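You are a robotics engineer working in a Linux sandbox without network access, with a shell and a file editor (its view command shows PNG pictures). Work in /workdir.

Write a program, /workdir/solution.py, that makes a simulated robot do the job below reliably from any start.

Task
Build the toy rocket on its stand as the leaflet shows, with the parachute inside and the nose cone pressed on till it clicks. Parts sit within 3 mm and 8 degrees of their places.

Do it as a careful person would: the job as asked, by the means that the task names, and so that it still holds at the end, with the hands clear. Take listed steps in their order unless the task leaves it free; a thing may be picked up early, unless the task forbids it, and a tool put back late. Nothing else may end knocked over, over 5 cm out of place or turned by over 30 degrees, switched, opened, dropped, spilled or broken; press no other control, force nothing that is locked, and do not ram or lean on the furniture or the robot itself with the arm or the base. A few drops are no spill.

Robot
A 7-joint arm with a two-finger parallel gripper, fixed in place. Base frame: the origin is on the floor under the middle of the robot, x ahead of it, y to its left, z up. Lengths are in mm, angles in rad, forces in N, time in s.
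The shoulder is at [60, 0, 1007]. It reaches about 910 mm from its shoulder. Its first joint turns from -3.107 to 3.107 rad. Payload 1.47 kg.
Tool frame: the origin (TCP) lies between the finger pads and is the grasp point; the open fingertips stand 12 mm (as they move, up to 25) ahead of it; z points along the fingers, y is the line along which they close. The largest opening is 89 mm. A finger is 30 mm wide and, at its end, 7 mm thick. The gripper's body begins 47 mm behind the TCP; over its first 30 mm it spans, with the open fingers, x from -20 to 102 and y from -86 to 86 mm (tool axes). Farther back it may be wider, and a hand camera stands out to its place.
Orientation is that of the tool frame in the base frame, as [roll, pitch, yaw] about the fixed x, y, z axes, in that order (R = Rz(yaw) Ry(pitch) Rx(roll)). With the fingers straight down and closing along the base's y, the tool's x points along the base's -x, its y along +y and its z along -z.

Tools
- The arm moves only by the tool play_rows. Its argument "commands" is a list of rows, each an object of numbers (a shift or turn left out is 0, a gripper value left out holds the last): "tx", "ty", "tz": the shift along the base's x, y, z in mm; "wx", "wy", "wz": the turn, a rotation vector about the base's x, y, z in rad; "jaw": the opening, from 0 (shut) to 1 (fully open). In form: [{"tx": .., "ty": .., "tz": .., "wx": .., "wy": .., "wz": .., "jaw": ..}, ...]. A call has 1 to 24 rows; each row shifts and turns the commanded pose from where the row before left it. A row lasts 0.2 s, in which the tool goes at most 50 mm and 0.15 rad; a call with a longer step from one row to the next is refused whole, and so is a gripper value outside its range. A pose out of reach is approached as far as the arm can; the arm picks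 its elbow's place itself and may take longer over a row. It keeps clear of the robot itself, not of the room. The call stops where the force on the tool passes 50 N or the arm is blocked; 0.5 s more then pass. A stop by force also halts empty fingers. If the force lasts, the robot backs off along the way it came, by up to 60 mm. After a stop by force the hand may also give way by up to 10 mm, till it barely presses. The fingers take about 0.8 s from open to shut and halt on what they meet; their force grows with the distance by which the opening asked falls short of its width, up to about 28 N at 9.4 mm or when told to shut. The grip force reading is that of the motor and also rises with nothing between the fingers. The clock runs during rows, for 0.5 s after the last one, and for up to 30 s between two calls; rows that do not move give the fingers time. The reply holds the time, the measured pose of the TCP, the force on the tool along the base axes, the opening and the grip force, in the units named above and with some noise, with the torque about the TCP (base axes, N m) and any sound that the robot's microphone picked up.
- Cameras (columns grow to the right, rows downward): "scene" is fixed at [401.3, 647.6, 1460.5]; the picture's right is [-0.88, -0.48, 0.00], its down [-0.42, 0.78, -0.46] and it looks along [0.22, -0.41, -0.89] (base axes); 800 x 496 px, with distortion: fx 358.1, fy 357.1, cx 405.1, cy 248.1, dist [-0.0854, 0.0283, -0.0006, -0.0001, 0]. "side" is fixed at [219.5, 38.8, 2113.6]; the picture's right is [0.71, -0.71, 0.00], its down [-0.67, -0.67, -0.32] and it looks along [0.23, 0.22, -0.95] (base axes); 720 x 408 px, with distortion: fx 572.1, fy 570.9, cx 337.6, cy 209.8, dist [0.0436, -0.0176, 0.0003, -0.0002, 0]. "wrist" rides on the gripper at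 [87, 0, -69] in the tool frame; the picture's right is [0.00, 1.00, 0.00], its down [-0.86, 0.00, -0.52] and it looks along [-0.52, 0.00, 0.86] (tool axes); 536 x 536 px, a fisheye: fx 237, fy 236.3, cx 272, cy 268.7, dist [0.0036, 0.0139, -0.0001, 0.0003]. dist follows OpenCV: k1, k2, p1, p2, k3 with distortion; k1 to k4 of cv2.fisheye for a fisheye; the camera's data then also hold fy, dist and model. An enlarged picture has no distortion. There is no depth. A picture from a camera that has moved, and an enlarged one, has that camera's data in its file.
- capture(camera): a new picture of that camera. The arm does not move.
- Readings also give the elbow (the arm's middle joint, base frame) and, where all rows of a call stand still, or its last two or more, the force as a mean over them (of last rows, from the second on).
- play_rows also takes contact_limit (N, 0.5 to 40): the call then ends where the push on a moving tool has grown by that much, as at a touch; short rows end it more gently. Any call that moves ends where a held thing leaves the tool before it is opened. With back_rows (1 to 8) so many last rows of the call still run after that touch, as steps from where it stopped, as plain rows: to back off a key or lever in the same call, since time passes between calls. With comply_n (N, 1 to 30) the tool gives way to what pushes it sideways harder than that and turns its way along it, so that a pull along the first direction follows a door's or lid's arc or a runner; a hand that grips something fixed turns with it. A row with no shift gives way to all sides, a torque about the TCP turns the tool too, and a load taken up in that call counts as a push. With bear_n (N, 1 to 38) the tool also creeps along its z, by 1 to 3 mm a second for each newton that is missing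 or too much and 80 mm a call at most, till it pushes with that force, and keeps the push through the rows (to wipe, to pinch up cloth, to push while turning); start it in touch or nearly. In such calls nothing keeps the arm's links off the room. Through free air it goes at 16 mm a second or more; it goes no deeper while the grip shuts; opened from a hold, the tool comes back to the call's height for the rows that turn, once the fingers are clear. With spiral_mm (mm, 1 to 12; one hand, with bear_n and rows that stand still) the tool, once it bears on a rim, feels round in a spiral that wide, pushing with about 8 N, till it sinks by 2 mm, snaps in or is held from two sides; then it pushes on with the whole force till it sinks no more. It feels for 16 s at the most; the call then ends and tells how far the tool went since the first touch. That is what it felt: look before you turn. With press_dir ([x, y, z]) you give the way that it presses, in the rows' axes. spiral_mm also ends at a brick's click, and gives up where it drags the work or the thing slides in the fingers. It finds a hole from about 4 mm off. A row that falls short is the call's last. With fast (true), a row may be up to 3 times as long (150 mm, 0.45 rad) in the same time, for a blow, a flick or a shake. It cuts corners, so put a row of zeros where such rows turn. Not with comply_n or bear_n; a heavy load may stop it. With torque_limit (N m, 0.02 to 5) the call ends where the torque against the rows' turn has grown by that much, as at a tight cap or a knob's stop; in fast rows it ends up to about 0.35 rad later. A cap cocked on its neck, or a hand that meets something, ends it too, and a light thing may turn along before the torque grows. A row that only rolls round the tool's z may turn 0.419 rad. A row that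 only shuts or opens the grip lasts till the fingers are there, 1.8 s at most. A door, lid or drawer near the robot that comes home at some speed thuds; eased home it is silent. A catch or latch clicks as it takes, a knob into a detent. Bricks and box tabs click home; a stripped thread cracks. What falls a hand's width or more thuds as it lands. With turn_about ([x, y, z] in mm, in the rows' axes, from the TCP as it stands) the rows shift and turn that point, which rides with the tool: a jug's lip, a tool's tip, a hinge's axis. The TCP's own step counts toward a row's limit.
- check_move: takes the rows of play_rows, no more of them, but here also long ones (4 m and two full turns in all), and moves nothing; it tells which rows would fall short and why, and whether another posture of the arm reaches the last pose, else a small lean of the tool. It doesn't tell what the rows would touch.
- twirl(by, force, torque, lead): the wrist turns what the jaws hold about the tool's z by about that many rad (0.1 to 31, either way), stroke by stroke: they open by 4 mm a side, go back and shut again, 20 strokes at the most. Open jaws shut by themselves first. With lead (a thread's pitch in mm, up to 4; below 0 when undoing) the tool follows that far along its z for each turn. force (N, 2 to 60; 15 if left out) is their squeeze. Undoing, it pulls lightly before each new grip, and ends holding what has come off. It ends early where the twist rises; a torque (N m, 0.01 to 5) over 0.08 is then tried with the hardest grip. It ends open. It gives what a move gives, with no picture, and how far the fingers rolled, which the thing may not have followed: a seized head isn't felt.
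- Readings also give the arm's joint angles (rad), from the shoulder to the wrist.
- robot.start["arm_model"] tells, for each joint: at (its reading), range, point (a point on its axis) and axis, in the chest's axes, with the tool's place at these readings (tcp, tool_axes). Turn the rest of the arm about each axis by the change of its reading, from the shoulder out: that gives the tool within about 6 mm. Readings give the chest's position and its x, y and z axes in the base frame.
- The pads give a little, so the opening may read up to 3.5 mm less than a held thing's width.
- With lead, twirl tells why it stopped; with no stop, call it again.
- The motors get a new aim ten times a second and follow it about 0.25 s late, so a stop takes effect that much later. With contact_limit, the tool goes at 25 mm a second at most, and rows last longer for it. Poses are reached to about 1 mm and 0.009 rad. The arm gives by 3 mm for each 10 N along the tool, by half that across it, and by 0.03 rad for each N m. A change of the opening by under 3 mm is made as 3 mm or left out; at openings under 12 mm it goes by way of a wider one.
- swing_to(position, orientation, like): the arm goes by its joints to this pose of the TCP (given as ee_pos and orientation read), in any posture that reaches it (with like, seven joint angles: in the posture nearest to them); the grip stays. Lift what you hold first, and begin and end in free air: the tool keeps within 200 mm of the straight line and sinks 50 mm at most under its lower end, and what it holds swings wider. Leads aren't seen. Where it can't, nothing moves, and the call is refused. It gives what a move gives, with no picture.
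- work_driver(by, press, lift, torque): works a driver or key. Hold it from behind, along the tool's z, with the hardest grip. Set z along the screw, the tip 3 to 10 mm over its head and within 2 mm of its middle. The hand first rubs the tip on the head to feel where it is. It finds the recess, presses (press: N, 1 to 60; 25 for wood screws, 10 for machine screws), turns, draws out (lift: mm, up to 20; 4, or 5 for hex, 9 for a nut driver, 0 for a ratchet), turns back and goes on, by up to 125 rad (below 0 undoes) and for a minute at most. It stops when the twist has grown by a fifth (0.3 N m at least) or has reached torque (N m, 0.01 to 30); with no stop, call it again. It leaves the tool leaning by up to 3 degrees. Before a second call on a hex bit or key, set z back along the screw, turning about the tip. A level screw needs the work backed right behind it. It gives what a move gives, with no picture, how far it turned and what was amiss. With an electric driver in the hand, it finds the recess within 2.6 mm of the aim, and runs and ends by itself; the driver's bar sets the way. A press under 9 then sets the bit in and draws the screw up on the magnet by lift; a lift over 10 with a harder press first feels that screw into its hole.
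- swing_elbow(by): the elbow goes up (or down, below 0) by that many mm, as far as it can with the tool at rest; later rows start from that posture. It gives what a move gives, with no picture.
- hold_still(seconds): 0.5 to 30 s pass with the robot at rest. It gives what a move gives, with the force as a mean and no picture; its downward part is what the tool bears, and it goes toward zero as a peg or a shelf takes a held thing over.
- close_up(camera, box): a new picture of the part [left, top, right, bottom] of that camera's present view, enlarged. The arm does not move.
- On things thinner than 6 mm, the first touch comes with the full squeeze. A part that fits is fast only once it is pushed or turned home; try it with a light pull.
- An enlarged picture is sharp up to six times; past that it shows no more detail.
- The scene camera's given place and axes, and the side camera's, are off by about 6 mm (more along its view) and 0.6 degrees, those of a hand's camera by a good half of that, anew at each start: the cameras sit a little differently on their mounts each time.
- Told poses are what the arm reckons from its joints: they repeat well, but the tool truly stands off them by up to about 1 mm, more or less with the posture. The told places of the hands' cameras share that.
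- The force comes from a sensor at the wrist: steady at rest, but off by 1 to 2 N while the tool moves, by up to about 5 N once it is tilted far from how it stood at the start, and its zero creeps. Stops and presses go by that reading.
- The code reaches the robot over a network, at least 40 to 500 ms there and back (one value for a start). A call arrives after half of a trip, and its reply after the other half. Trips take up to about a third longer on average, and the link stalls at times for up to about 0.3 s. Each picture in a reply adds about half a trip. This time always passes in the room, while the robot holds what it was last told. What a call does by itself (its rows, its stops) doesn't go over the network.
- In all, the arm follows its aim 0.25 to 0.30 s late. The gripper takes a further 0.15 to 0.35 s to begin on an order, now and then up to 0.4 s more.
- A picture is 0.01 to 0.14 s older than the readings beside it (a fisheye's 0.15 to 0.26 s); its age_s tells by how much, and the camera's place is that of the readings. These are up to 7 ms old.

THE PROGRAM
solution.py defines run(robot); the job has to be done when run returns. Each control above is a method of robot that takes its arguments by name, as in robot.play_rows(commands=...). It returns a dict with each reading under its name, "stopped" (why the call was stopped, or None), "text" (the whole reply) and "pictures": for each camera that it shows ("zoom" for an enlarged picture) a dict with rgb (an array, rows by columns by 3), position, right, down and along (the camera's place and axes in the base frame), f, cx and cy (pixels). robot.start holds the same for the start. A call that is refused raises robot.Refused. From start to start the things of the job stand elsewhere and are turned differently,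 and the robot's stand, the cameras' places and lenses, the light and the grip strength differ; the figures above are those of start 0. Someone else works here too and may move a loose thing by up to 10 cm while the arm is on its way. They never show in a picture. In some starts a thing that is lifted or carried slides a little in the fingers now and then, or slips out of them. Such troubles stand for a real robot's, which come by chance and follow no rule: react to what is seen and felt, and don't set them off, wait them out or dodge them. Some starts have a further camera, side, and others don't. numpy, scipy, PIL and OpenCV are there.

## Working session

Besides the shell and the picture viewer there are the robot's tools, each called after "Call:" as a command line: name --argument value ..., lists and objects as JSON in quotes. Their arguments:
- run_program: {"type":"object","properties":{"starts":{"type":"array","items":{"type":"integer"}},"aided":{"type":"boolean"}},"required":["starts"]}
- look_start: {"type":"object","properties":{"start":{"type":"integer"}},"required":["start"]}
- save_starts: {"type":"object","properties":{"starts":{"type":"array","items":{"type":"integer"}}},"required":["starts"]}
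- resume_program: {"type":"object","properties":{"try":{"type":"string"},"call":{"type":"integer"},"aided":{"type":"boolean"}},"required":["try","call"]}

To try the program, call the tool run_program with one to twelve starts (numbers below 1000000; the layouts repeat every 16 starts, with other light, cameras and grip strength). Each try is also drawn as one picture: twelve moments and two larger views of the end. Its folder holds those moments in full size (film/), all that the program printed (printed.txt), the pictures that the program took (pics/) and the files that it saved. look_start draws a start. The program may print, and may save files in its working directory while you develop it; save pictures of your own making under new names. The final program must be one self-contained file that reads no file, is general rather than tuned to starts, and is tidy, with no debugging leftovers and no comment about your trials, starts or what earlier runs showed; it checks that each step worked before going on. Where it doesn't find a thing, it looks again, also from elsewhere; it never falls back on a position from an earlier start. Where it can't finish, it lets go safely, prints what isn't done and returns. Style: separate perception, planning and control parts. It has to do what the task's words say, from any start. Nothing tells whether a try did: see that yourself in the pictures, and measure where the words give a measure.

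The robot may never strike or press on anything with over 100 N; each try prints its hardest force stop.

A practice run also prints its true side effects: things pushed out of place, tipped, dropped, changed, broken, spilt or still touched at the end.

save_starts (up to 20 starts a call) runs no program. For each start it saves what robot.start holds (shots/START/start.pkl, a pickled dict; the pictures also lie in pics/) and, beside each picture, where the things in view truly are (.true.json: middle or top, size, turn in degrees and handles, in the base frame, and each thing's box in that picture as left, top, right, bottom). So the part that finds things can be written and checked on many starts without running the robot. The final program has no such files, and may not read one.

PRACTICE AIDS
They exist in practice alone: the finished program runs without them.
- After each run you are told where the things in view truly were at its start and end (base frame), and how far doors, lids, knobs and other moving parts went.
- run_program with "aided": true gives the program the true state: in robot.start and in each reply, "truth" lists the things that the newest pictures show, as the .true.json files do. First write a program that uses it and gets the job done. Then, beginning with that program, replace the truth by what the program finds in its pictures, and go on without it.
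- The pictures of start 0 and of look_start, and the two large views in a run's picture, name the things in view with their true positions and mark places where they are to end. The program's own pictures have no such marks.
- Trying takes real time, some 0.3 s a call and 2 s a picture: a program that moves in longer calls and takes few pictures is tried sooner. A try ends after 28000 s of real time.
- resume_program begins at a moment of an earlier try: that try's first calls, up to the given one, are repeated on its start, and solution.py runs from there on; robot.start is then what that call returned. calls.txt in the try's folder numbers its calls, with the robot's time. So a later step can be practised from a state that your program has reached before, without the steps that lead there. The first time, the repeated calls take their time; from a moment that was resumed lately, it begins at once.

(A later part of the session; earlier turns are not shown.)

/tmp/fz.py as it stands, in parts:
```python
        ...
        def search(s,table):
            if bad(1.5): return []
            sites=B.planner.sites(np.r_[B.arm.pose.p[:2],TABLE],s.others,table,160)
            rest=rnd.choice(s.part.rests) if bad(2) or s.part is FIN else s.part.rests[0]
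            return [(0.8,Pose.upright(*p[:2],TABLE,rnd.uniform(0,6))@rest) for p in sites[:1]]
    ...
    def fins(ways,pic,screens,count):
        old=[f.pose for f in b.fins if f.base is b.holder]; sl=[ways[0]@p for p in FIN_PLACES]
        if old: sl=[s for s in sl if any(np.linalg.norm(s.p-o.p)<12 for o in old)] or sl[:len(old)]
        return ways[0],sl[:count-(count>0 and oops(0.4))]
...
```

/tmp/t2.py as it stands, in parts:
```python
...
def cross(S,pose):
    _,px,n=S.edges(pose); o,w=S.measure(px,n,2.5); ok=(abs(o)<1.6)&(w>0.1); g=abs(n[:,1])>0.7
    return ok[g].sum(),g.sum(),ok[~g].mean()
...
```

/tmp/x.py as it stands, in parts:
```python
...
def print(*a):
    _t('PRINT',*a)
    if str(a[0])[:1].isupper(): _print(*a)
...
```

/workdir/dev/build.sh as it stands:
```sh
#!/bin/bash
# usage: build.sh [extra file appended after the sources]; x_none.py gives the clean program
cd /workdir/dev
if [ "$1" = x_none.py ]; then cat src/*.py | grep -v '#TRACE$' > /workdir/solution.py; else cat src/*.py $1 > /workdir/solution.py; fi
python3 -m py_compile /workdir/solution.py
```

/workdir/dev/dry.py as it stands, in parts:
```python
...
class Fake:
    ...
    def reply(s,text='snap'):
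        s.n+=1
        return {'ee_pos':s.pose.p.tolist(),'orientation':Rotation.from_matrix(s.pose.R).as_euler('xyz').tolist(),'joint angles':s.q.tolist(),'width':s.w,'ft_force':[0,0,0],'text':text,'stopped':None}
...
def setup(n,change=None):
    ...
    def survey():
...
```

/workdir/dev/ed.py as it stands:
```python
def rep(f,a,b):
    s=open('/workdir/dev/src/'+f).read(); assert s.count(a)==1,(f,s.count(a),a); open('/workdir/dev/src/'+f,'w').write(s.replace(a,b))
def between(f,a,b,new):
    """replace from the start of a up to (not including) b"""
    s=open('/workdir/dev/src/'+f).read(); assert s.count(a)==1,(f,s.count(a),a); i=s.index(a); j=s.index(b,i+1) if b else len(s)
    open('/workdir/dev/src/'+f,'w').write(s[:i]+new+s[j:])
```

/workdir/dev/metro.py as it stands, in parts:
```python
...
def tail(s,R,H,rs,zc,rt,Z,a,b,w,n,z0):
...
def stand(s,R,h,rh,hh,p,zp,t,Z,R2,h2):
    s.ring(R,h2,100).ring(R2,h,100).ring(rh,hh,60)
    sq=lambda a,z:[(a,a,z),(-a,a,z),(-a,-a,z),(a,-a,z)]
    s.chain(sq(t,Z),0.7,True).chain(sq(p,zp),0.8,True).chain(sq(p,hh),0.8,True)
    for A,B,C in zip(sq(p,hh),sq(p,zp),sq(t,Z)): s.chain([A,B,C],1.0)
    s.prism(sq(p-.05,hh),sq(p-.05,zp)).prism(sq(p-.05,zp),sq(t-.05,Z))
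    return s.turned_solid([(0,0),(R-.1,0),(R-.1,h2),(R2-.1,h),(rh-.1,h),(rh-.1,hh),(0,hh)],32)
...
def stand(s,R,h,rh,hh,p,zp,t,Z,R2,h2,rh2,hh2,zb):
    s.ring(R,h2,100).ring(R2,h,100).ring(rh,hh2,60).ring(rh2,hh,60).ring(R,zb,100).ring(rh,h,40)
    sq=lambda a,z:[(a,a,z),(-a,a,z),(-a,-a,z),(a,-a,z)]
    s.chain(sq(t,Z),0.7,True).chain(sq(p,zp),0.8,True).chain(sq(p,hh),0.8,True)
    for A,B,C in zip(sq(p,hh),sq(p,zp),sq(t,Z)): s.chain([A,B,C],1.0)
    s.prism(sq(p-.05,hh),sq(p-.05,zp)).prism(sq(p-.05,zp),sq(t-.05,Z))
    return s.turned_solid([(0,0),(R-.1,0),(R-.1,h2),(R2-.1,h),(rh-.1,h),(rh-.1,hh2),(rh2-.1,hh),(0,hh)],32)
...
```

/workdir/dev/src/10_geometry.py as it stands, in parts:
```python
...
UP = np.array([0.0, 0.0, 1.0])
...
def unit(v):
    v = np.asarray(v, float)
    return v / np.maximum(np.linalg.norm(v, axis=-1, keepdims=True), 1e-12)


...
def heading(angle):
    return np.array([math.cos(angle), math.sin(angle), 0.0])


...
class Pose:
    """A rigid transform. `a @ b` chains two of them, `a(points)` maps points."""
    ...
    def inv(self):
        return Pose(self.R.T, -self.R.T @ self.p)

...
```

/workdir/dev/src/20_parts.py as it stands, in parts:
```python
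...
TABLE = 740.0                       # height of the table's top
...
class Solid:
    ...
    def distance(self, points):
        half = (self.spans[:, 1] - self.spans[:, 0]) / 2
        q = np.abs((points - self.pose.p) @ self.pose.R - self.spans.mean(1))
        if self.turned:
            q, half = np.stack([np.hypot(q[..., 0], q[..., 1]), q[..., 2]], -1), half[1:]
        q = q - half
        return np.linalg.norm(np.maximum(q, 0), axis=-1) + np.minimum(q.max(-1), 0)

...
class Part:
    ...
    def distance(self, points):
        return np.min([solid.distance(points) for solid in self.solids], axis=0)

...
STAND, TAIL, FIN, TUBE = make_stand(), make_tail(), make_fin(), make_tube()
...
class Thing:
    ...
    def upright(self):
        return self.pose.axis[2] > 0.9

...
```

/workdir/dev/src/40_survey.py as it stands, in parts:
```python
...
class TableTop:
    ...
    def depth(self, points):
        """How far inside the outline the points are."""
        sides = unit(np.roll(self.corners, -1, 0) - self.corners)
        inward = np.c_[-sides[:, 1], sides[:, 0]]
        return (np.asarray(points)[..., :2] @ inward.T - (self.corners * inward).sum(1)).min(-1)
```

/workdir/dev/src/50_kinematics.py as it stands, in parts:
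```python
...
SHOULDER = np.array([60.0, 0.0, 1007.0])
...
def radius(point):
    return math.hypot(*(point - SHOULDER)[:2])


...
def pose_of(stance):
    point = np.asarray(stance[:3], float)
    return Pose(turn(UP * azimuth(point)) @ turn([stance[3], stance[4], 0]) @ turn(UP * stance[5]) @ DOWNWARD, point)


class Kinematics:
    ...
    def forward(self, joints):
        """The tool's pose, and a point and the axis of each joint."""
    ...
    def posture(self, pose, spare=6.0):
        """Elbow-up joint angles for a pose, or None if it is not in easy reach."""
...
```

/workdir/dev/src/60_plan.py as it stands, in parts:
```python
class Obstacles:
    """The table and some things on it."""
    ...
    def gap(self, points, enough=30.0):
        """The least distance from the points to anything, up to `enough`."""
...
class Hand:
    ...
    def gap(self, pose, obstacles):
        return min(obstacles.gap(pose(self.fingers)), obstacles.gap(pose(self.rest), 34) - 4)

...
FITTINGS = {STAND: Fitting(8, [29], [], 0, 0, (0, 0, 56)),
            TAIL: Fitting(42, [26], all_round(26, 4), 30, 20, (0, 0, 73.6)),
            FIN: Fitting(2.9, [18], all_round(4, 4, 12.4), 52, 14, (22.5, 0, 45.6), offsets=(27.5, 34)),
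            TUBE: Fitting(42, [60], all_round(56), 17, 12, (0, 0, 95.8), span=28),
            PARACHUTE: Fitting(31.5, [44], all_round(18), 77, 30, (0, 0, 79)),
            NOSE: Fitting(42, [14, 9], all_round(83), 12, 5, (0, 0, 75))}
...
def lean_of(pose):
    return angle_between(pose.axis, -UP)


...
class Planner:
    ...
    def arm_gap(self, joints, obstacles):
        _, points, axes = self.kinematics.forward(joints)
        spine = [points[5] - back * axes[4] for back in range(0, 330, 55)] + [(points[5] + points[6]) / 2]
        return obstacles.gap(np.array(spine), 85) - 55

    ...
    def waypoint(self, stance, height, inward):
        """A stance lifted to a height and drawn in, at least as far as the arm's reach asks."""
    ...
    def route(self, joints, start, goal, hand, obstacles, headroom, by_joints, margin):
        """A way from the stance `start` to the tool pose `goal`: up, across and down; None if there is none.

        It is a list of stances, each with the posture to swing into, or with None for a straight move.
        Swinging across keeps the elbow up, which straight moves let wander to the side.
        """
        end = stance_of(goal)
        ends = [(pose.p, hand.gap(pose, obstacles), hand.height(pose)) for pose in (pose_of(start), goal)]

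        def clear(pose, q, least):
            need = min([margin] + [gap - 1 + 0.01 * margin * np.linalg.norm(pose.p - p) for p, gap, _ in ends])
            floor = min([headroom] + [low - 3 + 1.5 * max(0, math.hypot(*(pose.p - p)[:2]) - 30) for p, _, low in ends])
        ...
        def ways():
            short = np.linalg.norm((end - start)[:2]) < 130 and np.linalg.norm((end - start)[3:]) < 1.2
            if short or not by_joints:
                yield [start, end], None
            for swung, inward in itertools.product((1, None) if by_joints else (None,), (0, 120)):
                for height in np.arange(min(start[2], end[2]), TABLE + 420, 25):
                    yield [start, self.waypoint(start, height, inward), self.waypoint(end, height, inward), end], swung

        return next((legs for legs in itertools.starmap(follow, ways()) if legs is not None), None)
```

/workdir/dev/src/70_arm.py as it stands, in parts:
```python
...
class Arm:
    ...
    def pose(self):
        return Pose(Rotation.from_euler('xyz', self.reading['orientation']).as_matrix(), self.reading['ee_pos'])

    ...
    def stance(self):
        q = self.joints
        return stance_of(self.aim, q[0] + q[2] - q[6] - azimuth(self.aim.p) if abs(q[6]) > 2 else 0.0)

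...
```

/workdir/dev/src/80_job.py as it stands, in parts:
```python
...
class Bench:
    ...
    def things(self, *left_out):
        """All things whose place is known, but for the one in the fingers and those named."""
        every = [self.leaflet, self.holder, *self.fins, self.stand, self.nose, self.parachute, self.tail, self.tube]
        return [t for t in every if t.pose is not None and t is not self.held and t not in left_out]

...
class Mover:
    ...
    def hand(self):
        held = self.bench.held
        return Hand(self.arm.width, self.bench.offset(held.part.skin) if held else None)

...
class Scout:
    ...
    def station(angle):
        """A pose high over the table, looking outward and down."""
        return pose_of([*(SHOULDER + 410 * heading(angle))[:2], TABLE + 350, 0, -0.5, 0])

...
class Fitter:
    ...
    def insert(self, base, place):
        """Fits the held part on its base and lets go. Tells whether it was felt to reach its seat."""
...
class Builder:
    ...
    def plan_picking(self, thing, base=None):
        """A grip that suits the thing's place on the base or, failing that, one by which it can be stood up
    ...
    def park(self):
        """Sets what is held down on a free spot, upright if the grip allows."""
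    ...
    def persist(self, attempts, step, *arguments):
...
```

```bash
cd /workdir/dev; bash build.sh x_none.py; cat > t_route.py <<'E'
"""a fin lying at random, fetched and fitted in the dry run: t_route.py FROM TO [RMIN RMAX]"""
import sys
from dry import *
def trial(seed,lo,hi):
    rng=np.random.default_rng(seed); lay=1+seed%15
    robot,B=setup(lay); b=B.bench; B.scout.survey()
    for t in b.things(): t.slack=min(t.slack,1.0) if t is not b.leaflet else 10
    b.tail.base,b.tail.place,b.tail.home=b.stand,FITTINGS[TAIL].places[0],True; b.tail.pose=b.stand.pose@b.tail.place
    fin=b.fins[0]; fin.base=None; ob=Obstacles(b.things(fin))
    for _ in range(5000):
        p=SHOULDER+rng.uniform(lo,hi)*heading(rng.uniform(-1.6,1.6)); p[2]=TABLE
        if b.table.depth(p)>30 and ob.gap(np.array([p+UP*40,p+UP*200]),35)>34 and min(t.part.distance(t.pose.inv()(p+UP*5)) for t in b.things(fin))>45: break
    else: return
    fin.pose=Pose.upright(*p[:2],TABLE,rng.uniform(0,6.3))@FIN.rests[1+seed%2]
    if seed==0: fin.pose=Pose.upright(0,0,0,0)@fin.pose
    worst=[0]; reply=robot.reply
    def r2(*a,**k): worst[0]=max(worst[0],abs(robot.q[4])); return reply(*a,**k)
    robot.reply=r2; t=time.time()
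    route=B.planner.route
    def route2(*a):
        r=route(*a)
        if r is None: robot.log.append('noroute')
        elif all(p is None for _,p in r) and len(r)>1: robot.log.append('straight')
        return r
    B.planner.route=route2
    try: B.persist(6,B.advance,[fin],b.tail)
    except Trouble: robot.log.append('FAIL')
    log=[x for k,x in enumerate(robot.log) if k==0 or x!=robot.log[k-1]]
    odd=worst[0]>2 or any(x in('noroute','straight','FAIL','REACH') or x[0]=='{' for x in log)
    print(seed,'ODD' if odd else 'ok','r%.0f q5 %.1f'%(radius(p),worst[0]),' '.join(log)[:230],'%.0fs'%(time.time()-t),flush=True)
lo,hi=map(float,sys.argv[3:5]) if len(sys.argv)>3 else (330,520)
for s in range(int(sys.argv[1]),int(sys.argv[2])): trial(s,lo,hi)
E
export OMP_NUM_THREADS=1; (timeout 500 python3 t_route.py 0 60 > /tmp/a.txt 2>&1 & timeout 500 python3 t_route.py 60 120 > /tmp/b.txt 2>&1; wait); cat /tmp/a.txt /tmp/b.txt | grep -c ' ok'; cat /tmp/a.txt /tmp/b.txt | grep -v ' ok'
```

```text
29
2 ODD r382 q5 1.1 finE48 58/32 PUTU461 straight finb 0/0 5s
3 ODD r346 q5 1.2 finE48 58/32 PUTU479 straight finb 0/0 4s
5 ODD r483 q5 0.6 finE48 58/32 PUTU451 straight finb 0/0 4s
6 ODD r487 q5 0.5 finE48 58/32 PUTU500 straight finb 0/0 4s
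7 ODD r449 q5 1.6 finE48 58/32 PUTU475 straight finb 0/0 4s
8 ODD r445 q5 0.3 finE48 58/32 PUTU454 straight finb 0/0 4s
9 ODD r493 q5 0.7 finE48 58/32 PUTU523 straight finb 0/0 4s
10 ODD r461 q5 0.4 finE48 58/32 PUTU534 straight finb 0/0 4s
13 ODD r494 q5 0.4 finE48 3/90 PUTL507 straight finE48 58/32 PUTU482 finb 0/0 8s
15 ODD r462 q5 0.9 finE51 3/90 PUTL489 straight finE48 58/32 PUTU472 noroute finb 0/0 11s
16 ODD r338 q5 0.4 finE51 3/90 PUTL526 straight finE48 58/32 PUTU501 finb 0/0 9s
17 ODD r505 q5 0.2 finE51 3/90 PUTL499 straight finE48 58/32 PUTU456 straight finb 0/0 11s
19 ODD r410 q5 0.6 finE48 58/32 PUTU464 straight finb 0/0 4s
20 ODD r340 q5 0.3 finE48 58/32 noroute PUTU475 straight finb 0/0 7s
21 ODD r512 q5 0.4 finE51 3/90 PUTL485 straight finE48 58/32 PUTU467 straight finb 0/0 8s
22 ODD r347 q5 1.9 finE48 58/32 PUTU468 straight finb 0/0 5s
23 ODD r462 q5 0.6 finE48 58/32 PUTU477 straight finb 0/0 5s
24 ODD r483 q5 0.8 finE48 58/32 PUTU474 straight finb 0/0 4s
25 ODD r518 q5 0.5 finE51 3/90 PUTL633 finE48 58/32 PUTU626 straight finb 0/0 10s
26 ODD r423 q5 0.2 finE48 58/32 PUTU567 straight finb 0/0 4s
27 ODD r493 q5 0.5 finE48 58/32 PUTU490 straight finb 0/0 4s
28 ODD r496 q5 0.5 finE51 3/90 PUTL601 finE48 58/32 PUTU555 straight finb 0/0 7s
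29 ODD r475 q5 0.5 finE48 58/32 PUTU506 straight finb 0/0 4s
30 ODD r348 q5 0.4 finE48 58/32 PUTU630 straight finb 0/0 4s
31 ODD r442 q5 0.8 finE48 58/32 PUTU501 straight finb 0/0 4s
34 ODD r331 q5 1.1 finE48 58/32 PUTU462 straight finb 0/0 4s
35 ODD r508 q5 1.8 finE48 58/32 PUTU506 straight finb 0/0 4s
36 ODD r432 q5 1.2 finE48 58/32 PUTU462 straight finb 0/0 4s
37 ODD r464 q5 0.9 finE48 58/32 PUTU474 straight finb 0/0 4s
39 ODD r509 q5 2.6 finE48 58/32 PUTU474 finb 0/0 4s
41 ODD r511 q5 0.9 finE48 58/32 PUTU527 straight finb 0/0 4s
43 ODD r512 q5 0.7 finE48 58/32 PUTU596 noroute finb 0/0 2s
45 ODD r439 q5 0.4 finE48 58/32 PUTU582 straight finb 0/0 5s
47 ODD r435 q5 0.8 finE48 58/32 PUTU456 straight finb 0/0 5s
48 ODD r404 q5 1.2 finE48 58/32 PUTU462 straight finb 0/0 5s
49 ODD r399 q5 0.5 finE48 58/32 PUTU461 straight finb 0/0 5s
50 ODD r480 q5 0.5 finE51 3/90 PUTL513 finE48 58/32 PUTU481 straight finb 0/0 11s
52 ODD r447 q5 1.1 finE48 58/32 PUTU464 straight finb 0/0 5s
53 ODD r486 q5 1.5 finE48 58/32 PUTU477 straight finb 0/0 5s
54 ODD r506 q5 0.5 finE48 58/32 PUTU564 straight finb 0/0 4s
55 ODD r488 q5 0.7 finE48 58/32 PUTU511 straight finb 0/0 4s
57 ODD r412 q5 0.4 finE48 58/32 PUTU466 straight finb 0/0 4s
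58 ODD r509 q5 0.5 finE51 3/90 PUTL601 straight finE48 58/32 PUTU555 straight finb 0/0 7s
59 ODD r442 q5 1.2 finE48 58/32 PUTU494 straight finb 0/0 3s
61 ODD r401 q5 0.3 finE51 3/90 PUTL506 straight finE48 58/32 PUTU475 finb 0/0 11s
62 ODD r462 q5 1.0 finE48 58/32 PUTU482 noroute finb 0/0 5s
64 ODD r517 q5 0.3 finE51 3/90 PUTL479 straight finE48 58/32 PUTU461 finb 0/0 12s
66 ODD r420 q5 0.5 finE48 58/32 PUTU461 straight finb 0/0 4s
67 ODD r485 q5 0.7 finE51 3/90 PUTL493 finE48 58/32 PUTU475 straight finb 0/0 9s
68 ODD r458 q5 0.7 finE48 58/32 PUTU454 straight finb 0/0 5s
69 ODD r421 q5 0.8 finE48 58/32 PUTU483 straight finb 0/0 4s
70 ODD r417 q5 2.5 finE51 3/90 PUTL620 straight finE48 58/32 PUTU578 straight finb 0/0 10s
71 ODD r475 q5 0.4 finE48 3/90 PUTL507 straight finE48 58/32 PUTU482 finb 0/0 6s
72 ODD r427 q5 0.2 finE48 58/32 PUTU502 straight finb 0/0 4s
73 ODD r490 q5 1.0 finE48 58/32 PUTU482 straight finb 0/0 4s
74 ODD r500 q5 0.6 finE51 3/90 PUTL495 straight finE48 58/32 PUTU464 straight finb 0/0 10s
75 ODD r506 q5 2.2 finE48 58/32 PUTU487 straight finb 0/0 4s
76 ODD r483 q5 1.4 finE48 58/32 PUTU501 straight finb 0/0 4s
77 ODD r495 q5 0.8 finE48 58/32 PUTU544 straight finb 0/0 4s
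78 ODD r401 q5 0.5 finE48 58/32 PUTU462 straight finb 0/0 4s
79 ODD r350 q5 0.3 finE51 3/90 PUTL492 straight finE48 58/32 PUTU461 finb 0/0 9s
80 ODD r451 q5 0.3 finE51 3/90 PUTL494 finE48 58/32 PUTU475 straight finb 0/0 10s
82 ODD r520 q5 1.0 finE48 58/32 PUTU511 straight finb 0/0 2s
83 ODD r429 q5 0.3 finE48 58/32 PUTU449 straight finb 0/0 4s
84 ODD r469 q5 0.3 finE51 3/90 PUTL559 finE48 58/32 PUTU564 straight finb 0/0 9s
85 ODD r497 q5 0.5 finE51 3/90 PUTL633 finE48 58/32 PUTU626 straight finb 0/0 10s
86 ODD r358 q5 1.3 finE48 58/32 PUTU567 straight finb 0/0 4s
88 ODD r369 q5 0.6 finE48 58/32 PUTU461 straight finb 0/0 4s
89 ODD r439 q5 1.7 finE48 58/32 PUTU464 straight finb 0/0 4s
90 ODD r401 q5 1.5 finE48 58/32 PUTU472 straight finb 0/0 4s
93 ODD r517 q5 0.7 finE48 58/32 PUTU510 straight finb 0/0 4s
94 ODD r376 q5 0.5 finE51 3/90 PUTL492 finE48 58/32 PUTU461 straight finb 0/0 11s
95 ODD r433 q5 0.8 finE48 58/32 PUTU468 straight finb 0/0 4s
97 ODD r408 q5 1.7 finE48 58/32 PUTU475 straight finb 0/0 3s
98 ODD r509 q5 0.4 finE51 3/90 PUTL538 straight finE48 58/32 PUTU513 finb 0/0 8s
100 ODD r489 q5 2.5 finE51 3/90 PUTL620 straight finE48 58/32 PUTU578 straight finb 0/0 11s
101 ODD r479 q5 0.4 finE51 3/90 PUTL624 finE48 58/32 PUTU592 straight finb 0/0 9s
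103 ODD r385 q5 1.9 finE48 58/32 PUTU461 straight finb 0/0 5s
104 ODD r489 q5 0.2 finE51 3/90 PUTL481 straight finE48 58/32 PUTU464 finb 0/0 10s
105 ODD r451 q5 1.4 finE48 58/32 REACH {Trying again: a move was stopped: out of reach} finE48 58/32 REACH {Trying again: a move was stopped: out of reach} finE48 58/32 REACH {Trying again: a move was stopped: out of reach} finE48 58/32 REACH {Trying 21s
107 ODD r362 q5 0.4 finE51 3/90 PUTL486 finE48 58/32 PUTU456 straight finb 0/0 10s
108 ODD r493 q5 1.1 finE48 58/32 PUTU493 straight finb 0/0 4s
109 ODD r433 q5 1.6 finE48 58/32 PUTU461 straight finb 0/0 5s
111 ODD r482 q5 0.8 finE48 58/32 PUTU506 straight finb 0/0 4s
112 ODD r352 q5 0.8 finE51 3/90 PUTL506 finE48 58/32 PUTU475 noroute finb 0/0 11s
113 ODD r517 q5 0.4 finE51 3/90 PUTL489 straight finE48 58/32 PUTU449 straight finb 0/0 8s
114 ODD r412 q5 1.0 finE48 58/32 PUTU474 straight finb 0/0 4s
115 ODD r433 q5 0.6 finE51 3/90 PUTL485 finE48 58/32 PUTU468 straight finb 0/0 10s
116 ODD r426 q5 0.6 finE51 8/90 PUTL513 straight finE48 58/32 PUTU482 straight finb 0/0 7s
117 ODD r501 q5 0.9 finE48 58/32 PUTU490 straight finb 0/0 4s
119 ODD r368 q5 1.2 finE48 58/32 PUTU464 straight finb 0/0 4s
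```

```bash
cd /workdir; python3 - <<'E'
import glob,re
n=0
for f in sorted(glob.glob('runs/*/trace.txt')):
    L=open(f).read().split('\n'); pin=sum(' grip fin E' in l for l in L); n+=pin
    hits=[]; prev=False
    for k,l in enumerate(L):
        m=re.search(r' q \[([^\]]*)\]',l)
        if not m: continue
        q=[float(x) for x in m.group(1).split(',')]
        cur=abs(q[4])>2.0
        if cur and not prev: hits.append([l.split()[0],l.split()[2],q[4],q[5],1,'reach' in l])
        elif cur: hits[-1][4]+=1; hits[-1][5]|='reach' in l
        prev=cur
    if hits and f>'runs/02': print(f[5:-10],pin,hits[:4])
print(n,'pinches')
E
```

```text
020_start1 0 [['#260', 'play_rows', -2.2, 0.4, 17, False]]
020_start14 0 [['#282', 'play_rows', -2.9, 0.7, 14, False]]
020_start8 0 [['#311', 'play_rows', 2.2, 0.6, 14, False]]
022_start3 8 [['#333', 'play_rows', 2.5, 0.7, 15, False]]
023_start5 6 [['#214', 'play_rows', 2.2, 0.4, 15, False]]
024_start14 7 [['#571', 'play_rows', -2.5, 1.1, 14, False]]
024_start7 7 [['#304', 'play_rows', 2.5, 0.8, 14, False], ['#462', 'play_rows', -2.5, 0.8, 14, False]]
027_start44 0 [['#250', 'play_rows', -2.2, 1.2, 11, False]]
027_start47 0 [['#273', 'play_rows', -2.3, 0.6, 13, False]]
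032_start72 5 [['#76', 'play_rows', 2.3, 0.5, 6, False], ['#348', 'play_rows', 2.4, -0.7, 2, False], ['#357', 'play_rows', -2.4, 0.7, 15, False]]
033_start76 0 [['#269', 'play_rows', -2.2, 1.2, 10, False]]
033_start79 0 [['#289', 'play_rows', -2.2, 0.6, 14, False]]
043_start1 6 [['#273', 'play_rows', 2.7, 0.7, 12, False]]
043_start3 7 [['#265', 'play_rows', -2.4, 0.8, 13, False]]
043_start9 11 [['#337', 'play_rows', -2.5, 1.1, 13, False]]
044_start12 8 [['#455', 'play_rows', 2.5, 0.6, 14, False]]
044_start5 8 [['#602', 'play_rows', 2.6, 0.7, 11, False]]
044_start7 2 [['#140', 'play_rows', 2.9, -1.6, 6, True]]
222 pinches
```

```bash
cd /workdir/dev; cat > t_stuck.py <<'E'
from dry import *
from scipy.optimize import least_squares
robot,B=setup(7); b=B.bench; B.scout.survey(); K=robot.K
for t in b.things(): t.slack=1.0 if t is not b.leaflet else 10
b.tail.base,b.tail.place,b.tail.home=b.stand,FITTINGS[TAIL].places[0],True; b.tail.pose=b.stand.pose@b.tail.place
fin=b.fins[0]; fin.base=None
ax=unit(np.array([-0.788,-0.616,0])); x=heading(np.radians(128)); fin.pose=Pose(np.c_[x,np.cross(ax,x),ax],(365.1,377.4,744.3))
g=B.plan_picking(fin,b.tail); print('grip',g.width,np.degrees(lean_of(fin.pose@g.open)),(fin.pose@g.open).p.round())
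b.held,b.grip,b.offset=fin,g,g.shut.inv()
q0=np.array([0.9,1.0,0.2,1.1,3.03,-1.65,-3.05])
q=least_squares(lambda q:np.r_[K.forward(q)[0].p-[299.8,337.3,877.1],30*(q-q0)*[1,1,1,1,9,9,9]],q0).x
robot.q=q; robot.pose=K.forward(q)[0]; robot.w=47.5; B.arm.reading=robot.reply(); B.arm.aim=B.arm.pose
print('stance',B.arm.stance.round(2),'posture',K.posture(B.arm.aim))
route=B.planner.route
def r2(*a):
    r=route(*a); print(' route',a[5:],r and [(s.round(1).tolist(),p is not None) for s,p in r]); return r
B.planner.route=r2
try: B.park(); print('parked',robot.log)
except Trouble as e: print(e,robot.log)
E
python3 t_stuck.py; python3 - <<'E'
import sys; sys.path.insert(0,'/workdir/dev')
from ed import *
rep('60_plan.py',"""                    yield [start, self.waypoint(start, height, inward), self.waypoint(end, height, inward), end], swung
""","""                    yield [start, self.waypoint(start, height, inward), self.waypoint(end, height, inward), end], swung
            for height in np.arange(end[2], TABLE + 420, 25) if by_joints else []:      # joints at their ends can't rise
                yield [start, start, self.waypoint(end, height, 0), end], 1
""")
E
bash build.sh x_none.py; python3 t_stuck.py
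```

```text
grip 47.5 57.86873658525349 [329. 380. 768.]
stance [2.9979e+02 3.3740e+02 8.7697e+02 0.0000e+00 5.5000e-01 6.2700e+00] posture [ 9.52450352e-01  3.68293622e-01 -2.58931140e-05  1.81684276e+00
  8.50782898e-04  1.50941827e+00  7.62486807e-03]
 route (0, False, 14) None
 route (0, False, 14) None
 route (0, True, 4) None
 route (0, False, 4) None
there is no free way ['PUTU463']
grip 47.5 57.86873658525349 [329. 380. 768.]
stance [2.9979e+02 3.3740e+02 8.7697e+02 0.0000e+00 5.5000e-01 6.2700e+00] posture [ 9.52450352e-01  3.68293622e-01 -2.58931140e-05  1.81684276e+00
  8.50782898e-04  1.50941827e+00  7.62486807e-03]
 route (0, False, 14) None
 route (0, False, 14) None
 route (0, True, 4) None
 route (0, False, 4) None
there is no free way ['PUTU463']
```

```bash
cd /workdir/dev; cat >> t_stuck.py <<'E'
ob=Obstacles(b.things()); hand=B.mover.hand()
for h in (877,1000,1100):
    w=B.planner.waypoint(np.r_[343,397,797,0,0.55,0],h,0); P=K.posture(pose_of(w))
    print(h,w.round(1)[:3],P is not None and [(round(hand.gap(K.forward(s)[0],ob)),round(hand.height(K.forward(s)[0])),round(B.planner.arm_gap(s,ob))) for s in np.linspace(q,P,10)])
st=B.scout.station(0.95); P=K.posture(st); print([(K.forward(s)[0].p.round().tolist(),round(hand.gap(K.forward(s)[0],ob))) for s in np.linspace(q,P,8)])
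E
python3 t_stuck.py | tail -4
```

```text
877 [343. 397. 877.] [(30, 110, 30), (-1, 58, 30), (28, 74, 30), (30, 134, 30), (30, 190, 30), (30, 208, 30), (30, 182, 30), (30, 129, 30), (30, 92, 30), (30, 110, 30)]
1000 [ 343.  397. 1000.] [(30, 110, 30), (-3, 63, 30), (30, 102, 30), (30, 195, 30), (30, 271, 30), (30, 308, 30), (30, 295, 30), (30, 239, 30), (30, 204, 30), (30, 233, 30)]
1100 [ 331.4  380.7 1100. ] [(30, 110, 30), (-1, 68, 30), (30, 130, 30), (30, 248, 30), (30, 336, 30), (30, 388, 30), (30, 386, 30), (30, 328, 30), (30, 294, 30), (30, 333, 30)]
[([300.0, 337.0, 877.0], 30), ([423.0, 331.0, 905.0], 30), ([529.0, 358.0, 1002.0], 30), ([562.0, 412.0, 1124.0], 30), ([516.0, 465.0, 1211.0], 30), ([425.0, 482.0, 1224.0], 30), ([341.0, 439.0, 1170.0], 30), ([298.0, 333.0, 1090.0], 30)]
```

```bash
cd /workdir/dev; python3 - <<'E'
import sys; sys.path.insert(0,'/workdir/dev')
from ed import *
rep('60_plan.py',"""            for height in np.arange(end[2], TABLE + 420, 25) if by_joints else []:      # joints at their ends can't rise
                yield [start, start, self.waypoint(end, height, 0), end], 1
""","""            for height in np.arange(start[2], TABLE + 420, 25) if by_joints else []:    # upright, the wrist has more play
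                yield [start, np.r_[start[:2], height, 0, 0, start[5]], self.waypoint(end, height, 0), end], 1
""")
E
bash build.sh x_none.py; python3 t_stuck.py | head -8 | cut -c1-260
```

```text
grip 47.5 57.86873658525349 [329. 380. 768.]
stance [2.9979e+02 3.3740e+02 8.7697e+02 0.0000e+00 5.5000e-01 6.2700e+00] posture [ 9.52450352e-01  3.68293622e-01 -2.58931140e-05  1.81684276e+00
  8.50782898e-04  1.50941827e+00  7.62486807e-03]
 route (0, False, 14) None
 route (0, False, 14) None
 route (0, True, 4) [([299.8, 337.4, 877.0, 0.0, 0.0, 6.3], False), ([312.3, 415.2, 877.0, 0.0, 0.6, 0.0], True), ([312.3, 415.2, 796.6, 0.0, 0.6, 0.0], False)]
parked ['PUTU463', 'REACH']
877 [343. 397. 877.] [(30, 112, 30), (-2, 68, 30), (30, 80, 30), (30, 135, 30), (30, 194, 30), (30, 211, 30), (30, 184, 30), (30, 135, 30), (30, 102, 30), (30, 112, 30)]
```

```bash
cd /workdir/dev; python3 - <<'E'
import sys; sys.path.insert(0,'/workdir/dev')
from ed import *
rep('60_plan.py',"""            for height in np.arange(start[2], TABLE + 420, 25) if by_joints else []:    # upright, the wrist has more play
                yield [start, np.r_[start[:2], height, 0, 0, start[5]], self.waypoint(end, height, 0), end], 1
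""","""            for height in np.arange(start[2], TABLE + 420, 25) if by_joints else []:
                upright = np.r_[start[:2], height, 0, 0, start[5]]      # this eases a wrist that is bent to its end
                yield [start, upright, self.waypoint(end, height, 0), end], 1
""")
E
bash build.sh x_none.py; awk 'length>120' ../solution.py | wc -l; export OMP_NUM_THREADS=1; (timeout 500 python3 dry.py 0 1 2 3 4 5 6 7 > /tmp/a.txt 2>&1 & timeout 500 python3 dry.py 8 9 10 11 12 13 14 15 > /tmp/b.txt 2>&1; wait); cat /tmp/a.txt /tmp/b.txt | grep -c -v -e FAIL -e '{' -e Trace;  cat /tmp/a.txt /tmp/b.txt | grep -e FAIL -e '{' -e Trace | cut -c1-300; cp -r src bak/src_045; cat x_dbg.py x_drop.py > /tmp/x.py; echo "_DROPS={'fin':1}; _STOP_AFTER='fin'" >> /tmp/x.py; bash build.sh /tmp/x.py
```

```text
0
16
```

Call:
run_program --starts '[7,23,6,11]' --aided true

```text
start 7: the program ran to its end; ended at 1092 s after 614 calls; force stops 0; side effects: none; picture: runs/045_start7/film.png
truly, at the start (base frame, mm): rocket stand middle [587.0, 165.0, 768.0], turned -86.0 degrees; tail section middle [544.0, 9.0, 776.0], turned 71.0 degrees; rocket fin middle [647.0, -25.0, 778.0], turned -44.0 degrees; rocket fin middle [691.0, 21.0, 778.0], turned -44.0 degrees; rocket fin middle [708.0, -83.0, 778.0], turned -44.0 degrees; rocket fin middle [752.0, -37.0, 778.0], turned -44.0 degrees; body tube middle [469.0, 344.0, 787.0], turned 5.0 degrees; rolled parachute middle [378.0, 217.0, 771.0], turned -100.0 degrees; nose cone middle [648.0, 343.0, 759.0], turned 42.0 degrees; fin holder middle [699.0, -30.0, 752.0], turned -44.0 degrees
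truly, at the end (base frame, mm): rocket stand middle [587.0, 165.0, 768.0], turned -86.0 degrees; tail section middle [587.0, 165.0, 802.0], turned 94.0 degrees; rocket fin middle [623.0, 167.0, 796.0], turned 4.0 degrees; rocket fin middle [584.0, 201.0, 796.0], turned 95.0 degrees; rocket fin middle [588.0, 129.0, 796.0], turned -89.0 degrees; rocket fin middle [550.0, 162.0, 795.0], turned -176.0 degrees; body tube middle [469.0, 344.0, 787.0], turned 5.0 degrees; rolled parachute middle [378.0, 217.0, 771.0], turned -100.0 degrees; nose cone middle [648.0, 343.0, 759.0], turned 42.0 degrees
Trying again: the fin was DROPPED
Trying again: the fin was DROPPED
Trying again: the fin was DROPPED
Trying again: a move was stopped: out of reach
Trying again: there is no free way
Trying again: the fin was DROPPED
Not fitted: body tube, parachute, nose cone

start 23: the program ran to its end; ended at 1312 s after 697 calls; force stops 0; side effects: none; picture: runs/045_start23/film.png
truly, at the start (base frame, mm): rocket stand middle [587.0, 165.0, 768.0], turned -86.0 degrees; tail section middle [544.0, 9.0, 776.0], turned 71.0 degrees; rocket fin middle [647.0, -25.0, 778.0], turned -44.0 degrees; rocket fin middle [691.0, 21.0, 778.0], turned -44.0 degrees; rocket fin middle [708.0, -83.0, 778.0], turned -44.0 degrees; rocket fin middle [752.0, -37.0, 778.0], turned -44.0 degrees; body tube middle [469.0, 344.0, 787.0], turned 5.0 degrees; rolled parachute middle [378.0, 217.0, 771.0], turned -100.0 degrees; nose cone middle [648.0, 343.0, 759.0], turned 42.0 degrees
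truly, at the end (base frame, mm): rocket stand middle [587.0, 165.0, 768.0], turned -86.0 degrees; tail section middle [586.0, 165.0, 802.0], turned 94.0 degrees; rocket fin middle [584.0, 201.0, 795.0], turned 94.0 degrees; rocket fin middle [550.0, 163.0, 795.0], turned -176.0 degrees; rocket fin middle [623.0, 167.0, 796.0], turned 3.0 degrees; rocket fin middle [588.0, 129.0, 795.0], turned -86.0 degrees; body tube middle [469.0, 344.0, 787.0], turned 5.0 degrees; rolled parachute middle [378.0, 217.0, 771.0], turned -100.0 degrees; nose cone middle [648.0, 343.0, 759.0], turned 42.0 degrees; fin holder middle [698.0, -30.0, 752.0], turned -44.0 degrees
Trying again: the tail section is not where it was
Trying again: the fin was DROPPED
Trying again: the fin was DROPPED
Trying again: the fin has slid in the fingers
Trying again: the fin slipped out of the fingers
Trying again: the fin was DROPPED
Trying again: the fin was DROPPED
Trying again: the fin could not be gripped where it was
Not fitted: body tube, parachute, nose cone

start 6: the program ran to its end; ended at 1321 s after 651 calls; force stops 0; side effects: none; picture: runs/045_start6/film.png
truly, at the start (base frame, mm): rocket stand middle [535.0, 245.0, 768.0], turned 148.0 degrees; tail section middle [471.0, 84.0, 776.0], turned -137.0 degrees; rocket fin middle [678.0, 51.0, 778.0], turned -11.0 degrees; rocket fin middle [690.0, 113.0, 778.0], turned -11.0 degrees; rocket fin middle [760.0, 35.0, 778.0], turned -11.0 degrees; rocket fin middle [772.0, 97.0, 778.0], turned -11.0 degrees; body tube middle [351.0, 206.0, 787.0], turned 96.0 degrees; rolled parachute middle [472.0, 382.0, 771.0], turned 97.0 degrees; nose cone middle [405.0, 495.0, 760.0], turned -36.0 degrees; fin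 holder middle [724.0, 74.0, 752.0], turned -11.0 degrees
truly, at the end (base frame, mm): rocket stand middle [535.0, 245.0, 768.0], turned 148.0 degrees; tail section middle [535.0, 245.0, 802.0], turned -122.0 degrees; rocket fin middle [554.0, 276.0, 795.0], turned 58.0 degrees; rocket fin middle [566.0, 226.0, 796.0], turned -32.0 degrees; rocket fin middle [504.0, 264.0, 796.0], turned 148.0 degrees; rocket fin middle [515.0, 214.0, 796.0], turned -123.0 degrees; body tube middle [351.0, 206.0, 787.0], turned 96.0 degrees; rolled parachute middle [472.0, 382.0, 771.0], turned 97.0 degrees; nose cone middle [405.0, 495.0, 760.0], turned -36.0 degrees
Trying again: the fin was DROPPED
Trying again: the fin was DROPPED
Trying again: the fin slipped out of the fingers
Trying again: the fin was DROPPED
Trying again: the fin slipped out of the fingers
Trying again: the fin was DROPPED
Not fitted: body tube, parachute, nose cone

start 11: the program ran to its end; ended at 1375 s after 786 calls; force stops 0; side effects: none; picture: runs/045_start11/film.png
truly, at the start (base frame, mm): rocket stand middle [416.0, 213.0, 768.0], turned -36.0 degrees; tail section middle [328.0, 385.0, 776.0], turned 163.0 degrees; rocket fin middle [579.0, 47.0, 778.0], turned -38.0 degrees; rocket fin middle [618.0, 98.0, 778.0], turned -38.0 degrees; rocket fin middle [646.0, -4.0, 778.0], turned -38.0 degrees; rocket fin middle [685.0, 46.0, 778.0], turned -38.0 degrees; body tube middle [516.0, 322.0, 787.0], turned 118.0 degrees; rolled parachute middle [256.0, 250.0, 771.0], turned 16.0 degrees; nose cone middle [457.0, 395.0, 759.0], turned 172.0 degrees
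truly, at the end (base frame, mm): rocket stand middle [416.0, 213.0, 768.0], turned -36.0 degrees; tail section middle [416.0, 213.0, 802.0], turned 143.0 degrees; rocket fin middle [445.0, 191.0, 795.0], turned -37.0 degrees; rocket fin middle [438.0, 242.0, 796.0], turned 53.0 degrees; rocket fin middle [387.0, 235.0, 796.0], turned 143.0 degrees; rocket fin middle [394.0, 185.0, 795.0], turned -127.0 degrees; body tube middle [516.0, 322.0, 787.0], turned 118.0 degrees; rolled parachute middle [256.0, 250.0, 771.0], turned 16.0 degrees; nose cone middle [457.0, 395.0, 759.0], turned 172.0 degrees; fin holder middle [631.0, 47.0, 752.0], turned -38.0 degrees
Trying again: the fin was DROPPED
Trying again: the fin was DROPPED
Trying again: the fin was DROPPED
Trying again: the fin is not where it was
Trying again: the fin was DROPPED
Not fitted: body tube, parachute, nose cone
```

```bash
cd /workdir; grep -n -B3 -A14 'out of reach$' runs/045_start7/trace.txt | cut -c1-200 | head -40
```

```text
691-#390 t692 play_rows 22 [1.9, -1.4, 0.0]   -> [292.0, 325.5, 895.0] F [-2.6, 0.3, 1.4] w 47.5 q [0.8, 0.9, 0.4, 1.2, 2.9, -1.7, -3.0] | 
692-#391 t695 play_rows 19 [18.1, 25.5, -34.5]   -> [299.7, 335.2, 882.1] F [-2.7, 0.4, 1.5] w 47.5 q [0.9, 0.9, 0.1, 1.1, 3.1, -1.7, -2.1] | out of reach, approached as far as the arm can: row 10 (ro
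693-#392 t696 hold_stil 0 [0.0, 0.0, 0.0] {'seconds': 1.0}  -> [299.5, 335.3, 882.2] F [-2.4, 0.5, 1.3] w 47.5 q [0.9, 0.9, 0.1, 1.1, 3.1, -1.7, -2.1] | 
694:PRINT Trying again: a move was stopped: out of reach
695->> advance fin tail section
696->> park
697->> put_down
698->> travel
699-#393 t700 play_rows 9 [0.0, 0.0, 0.0]   -> [299.5, 335.5, 881.8] F [-0.6, -0.7, 0.9] w 47.5 q [0.6, 0.4, 0.5, 1.8, 2.9, -1.0, -1.9] | 
700-#394 t705 play_rows 20 [122.1, 312.4, 110.9]   -> [421.3, 648.4, 992.2] F [1.0, -3.3, 0.5] w 47.5 q [0.4, 1.3, 1.6, 0.9, 2.0, -0.8, -2.6] | 
701-#395 t706 play_rows 19 [-110.1, -233.5, -110.7]   -> [393.4, 655.0, 986.6] F [1.0, -3.1, 0.8] w 47.5 q [0.7, 1.4, 1.8, 0.4, 2.0, -1.0, -3.0] | out of reach, approached as far as the arm can: row 2
702-REFUSED swing_to was refused: it found no way there; nothing moved
703-PRINT Trying again: there is no free way
704->> advance fin tail section
705->> park
706->> put_down
707->> travel
708-#396 t713 play_rows 22 [-224.1, 208.5, 93.1]   -> [170.6, 862.6, 1079.9] F [1.2, -3.7, 0.9] w 47.5 q [1.2, 1.0, 0.6, 0.9, 1.0, 0.2, -2.2] | 
```

```bash
cd /workdir/dev; bash build.sh x_none.py; cp ../solution.py bak/clean_046.py; grep -c -e TRACE -e truth -e pickle -e 'open(' ../solution.py; wc -l ../solution.py; cat chk.py | cut -c1-200
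```

```text
0
2578 ../solution.py
"""hardest forces and retries of a run's traces"""
import sys,glob,re
import numpy as np
for d in sorted(glob.glob(f'/workdir/runs/{sys.argv[1]}_*')):
    t=open(d+'/trace.txt').read()
    F=[np.linalg.norm(eval(m)) for m in re.findall(r' F (\[[^\]]*\])',t)]
    sc=re.findall(r'^  search [a-z ]+ ([0-9.]+)[UL]',t,re.M)[:6]
    print(d.split('/')[-1],'maxF %.0f'%max(F),'refused',t.count('REFUSED'),'locate',t.count('>> locate'),'push',t.count('>> push_home'),' '.join(sc))
```

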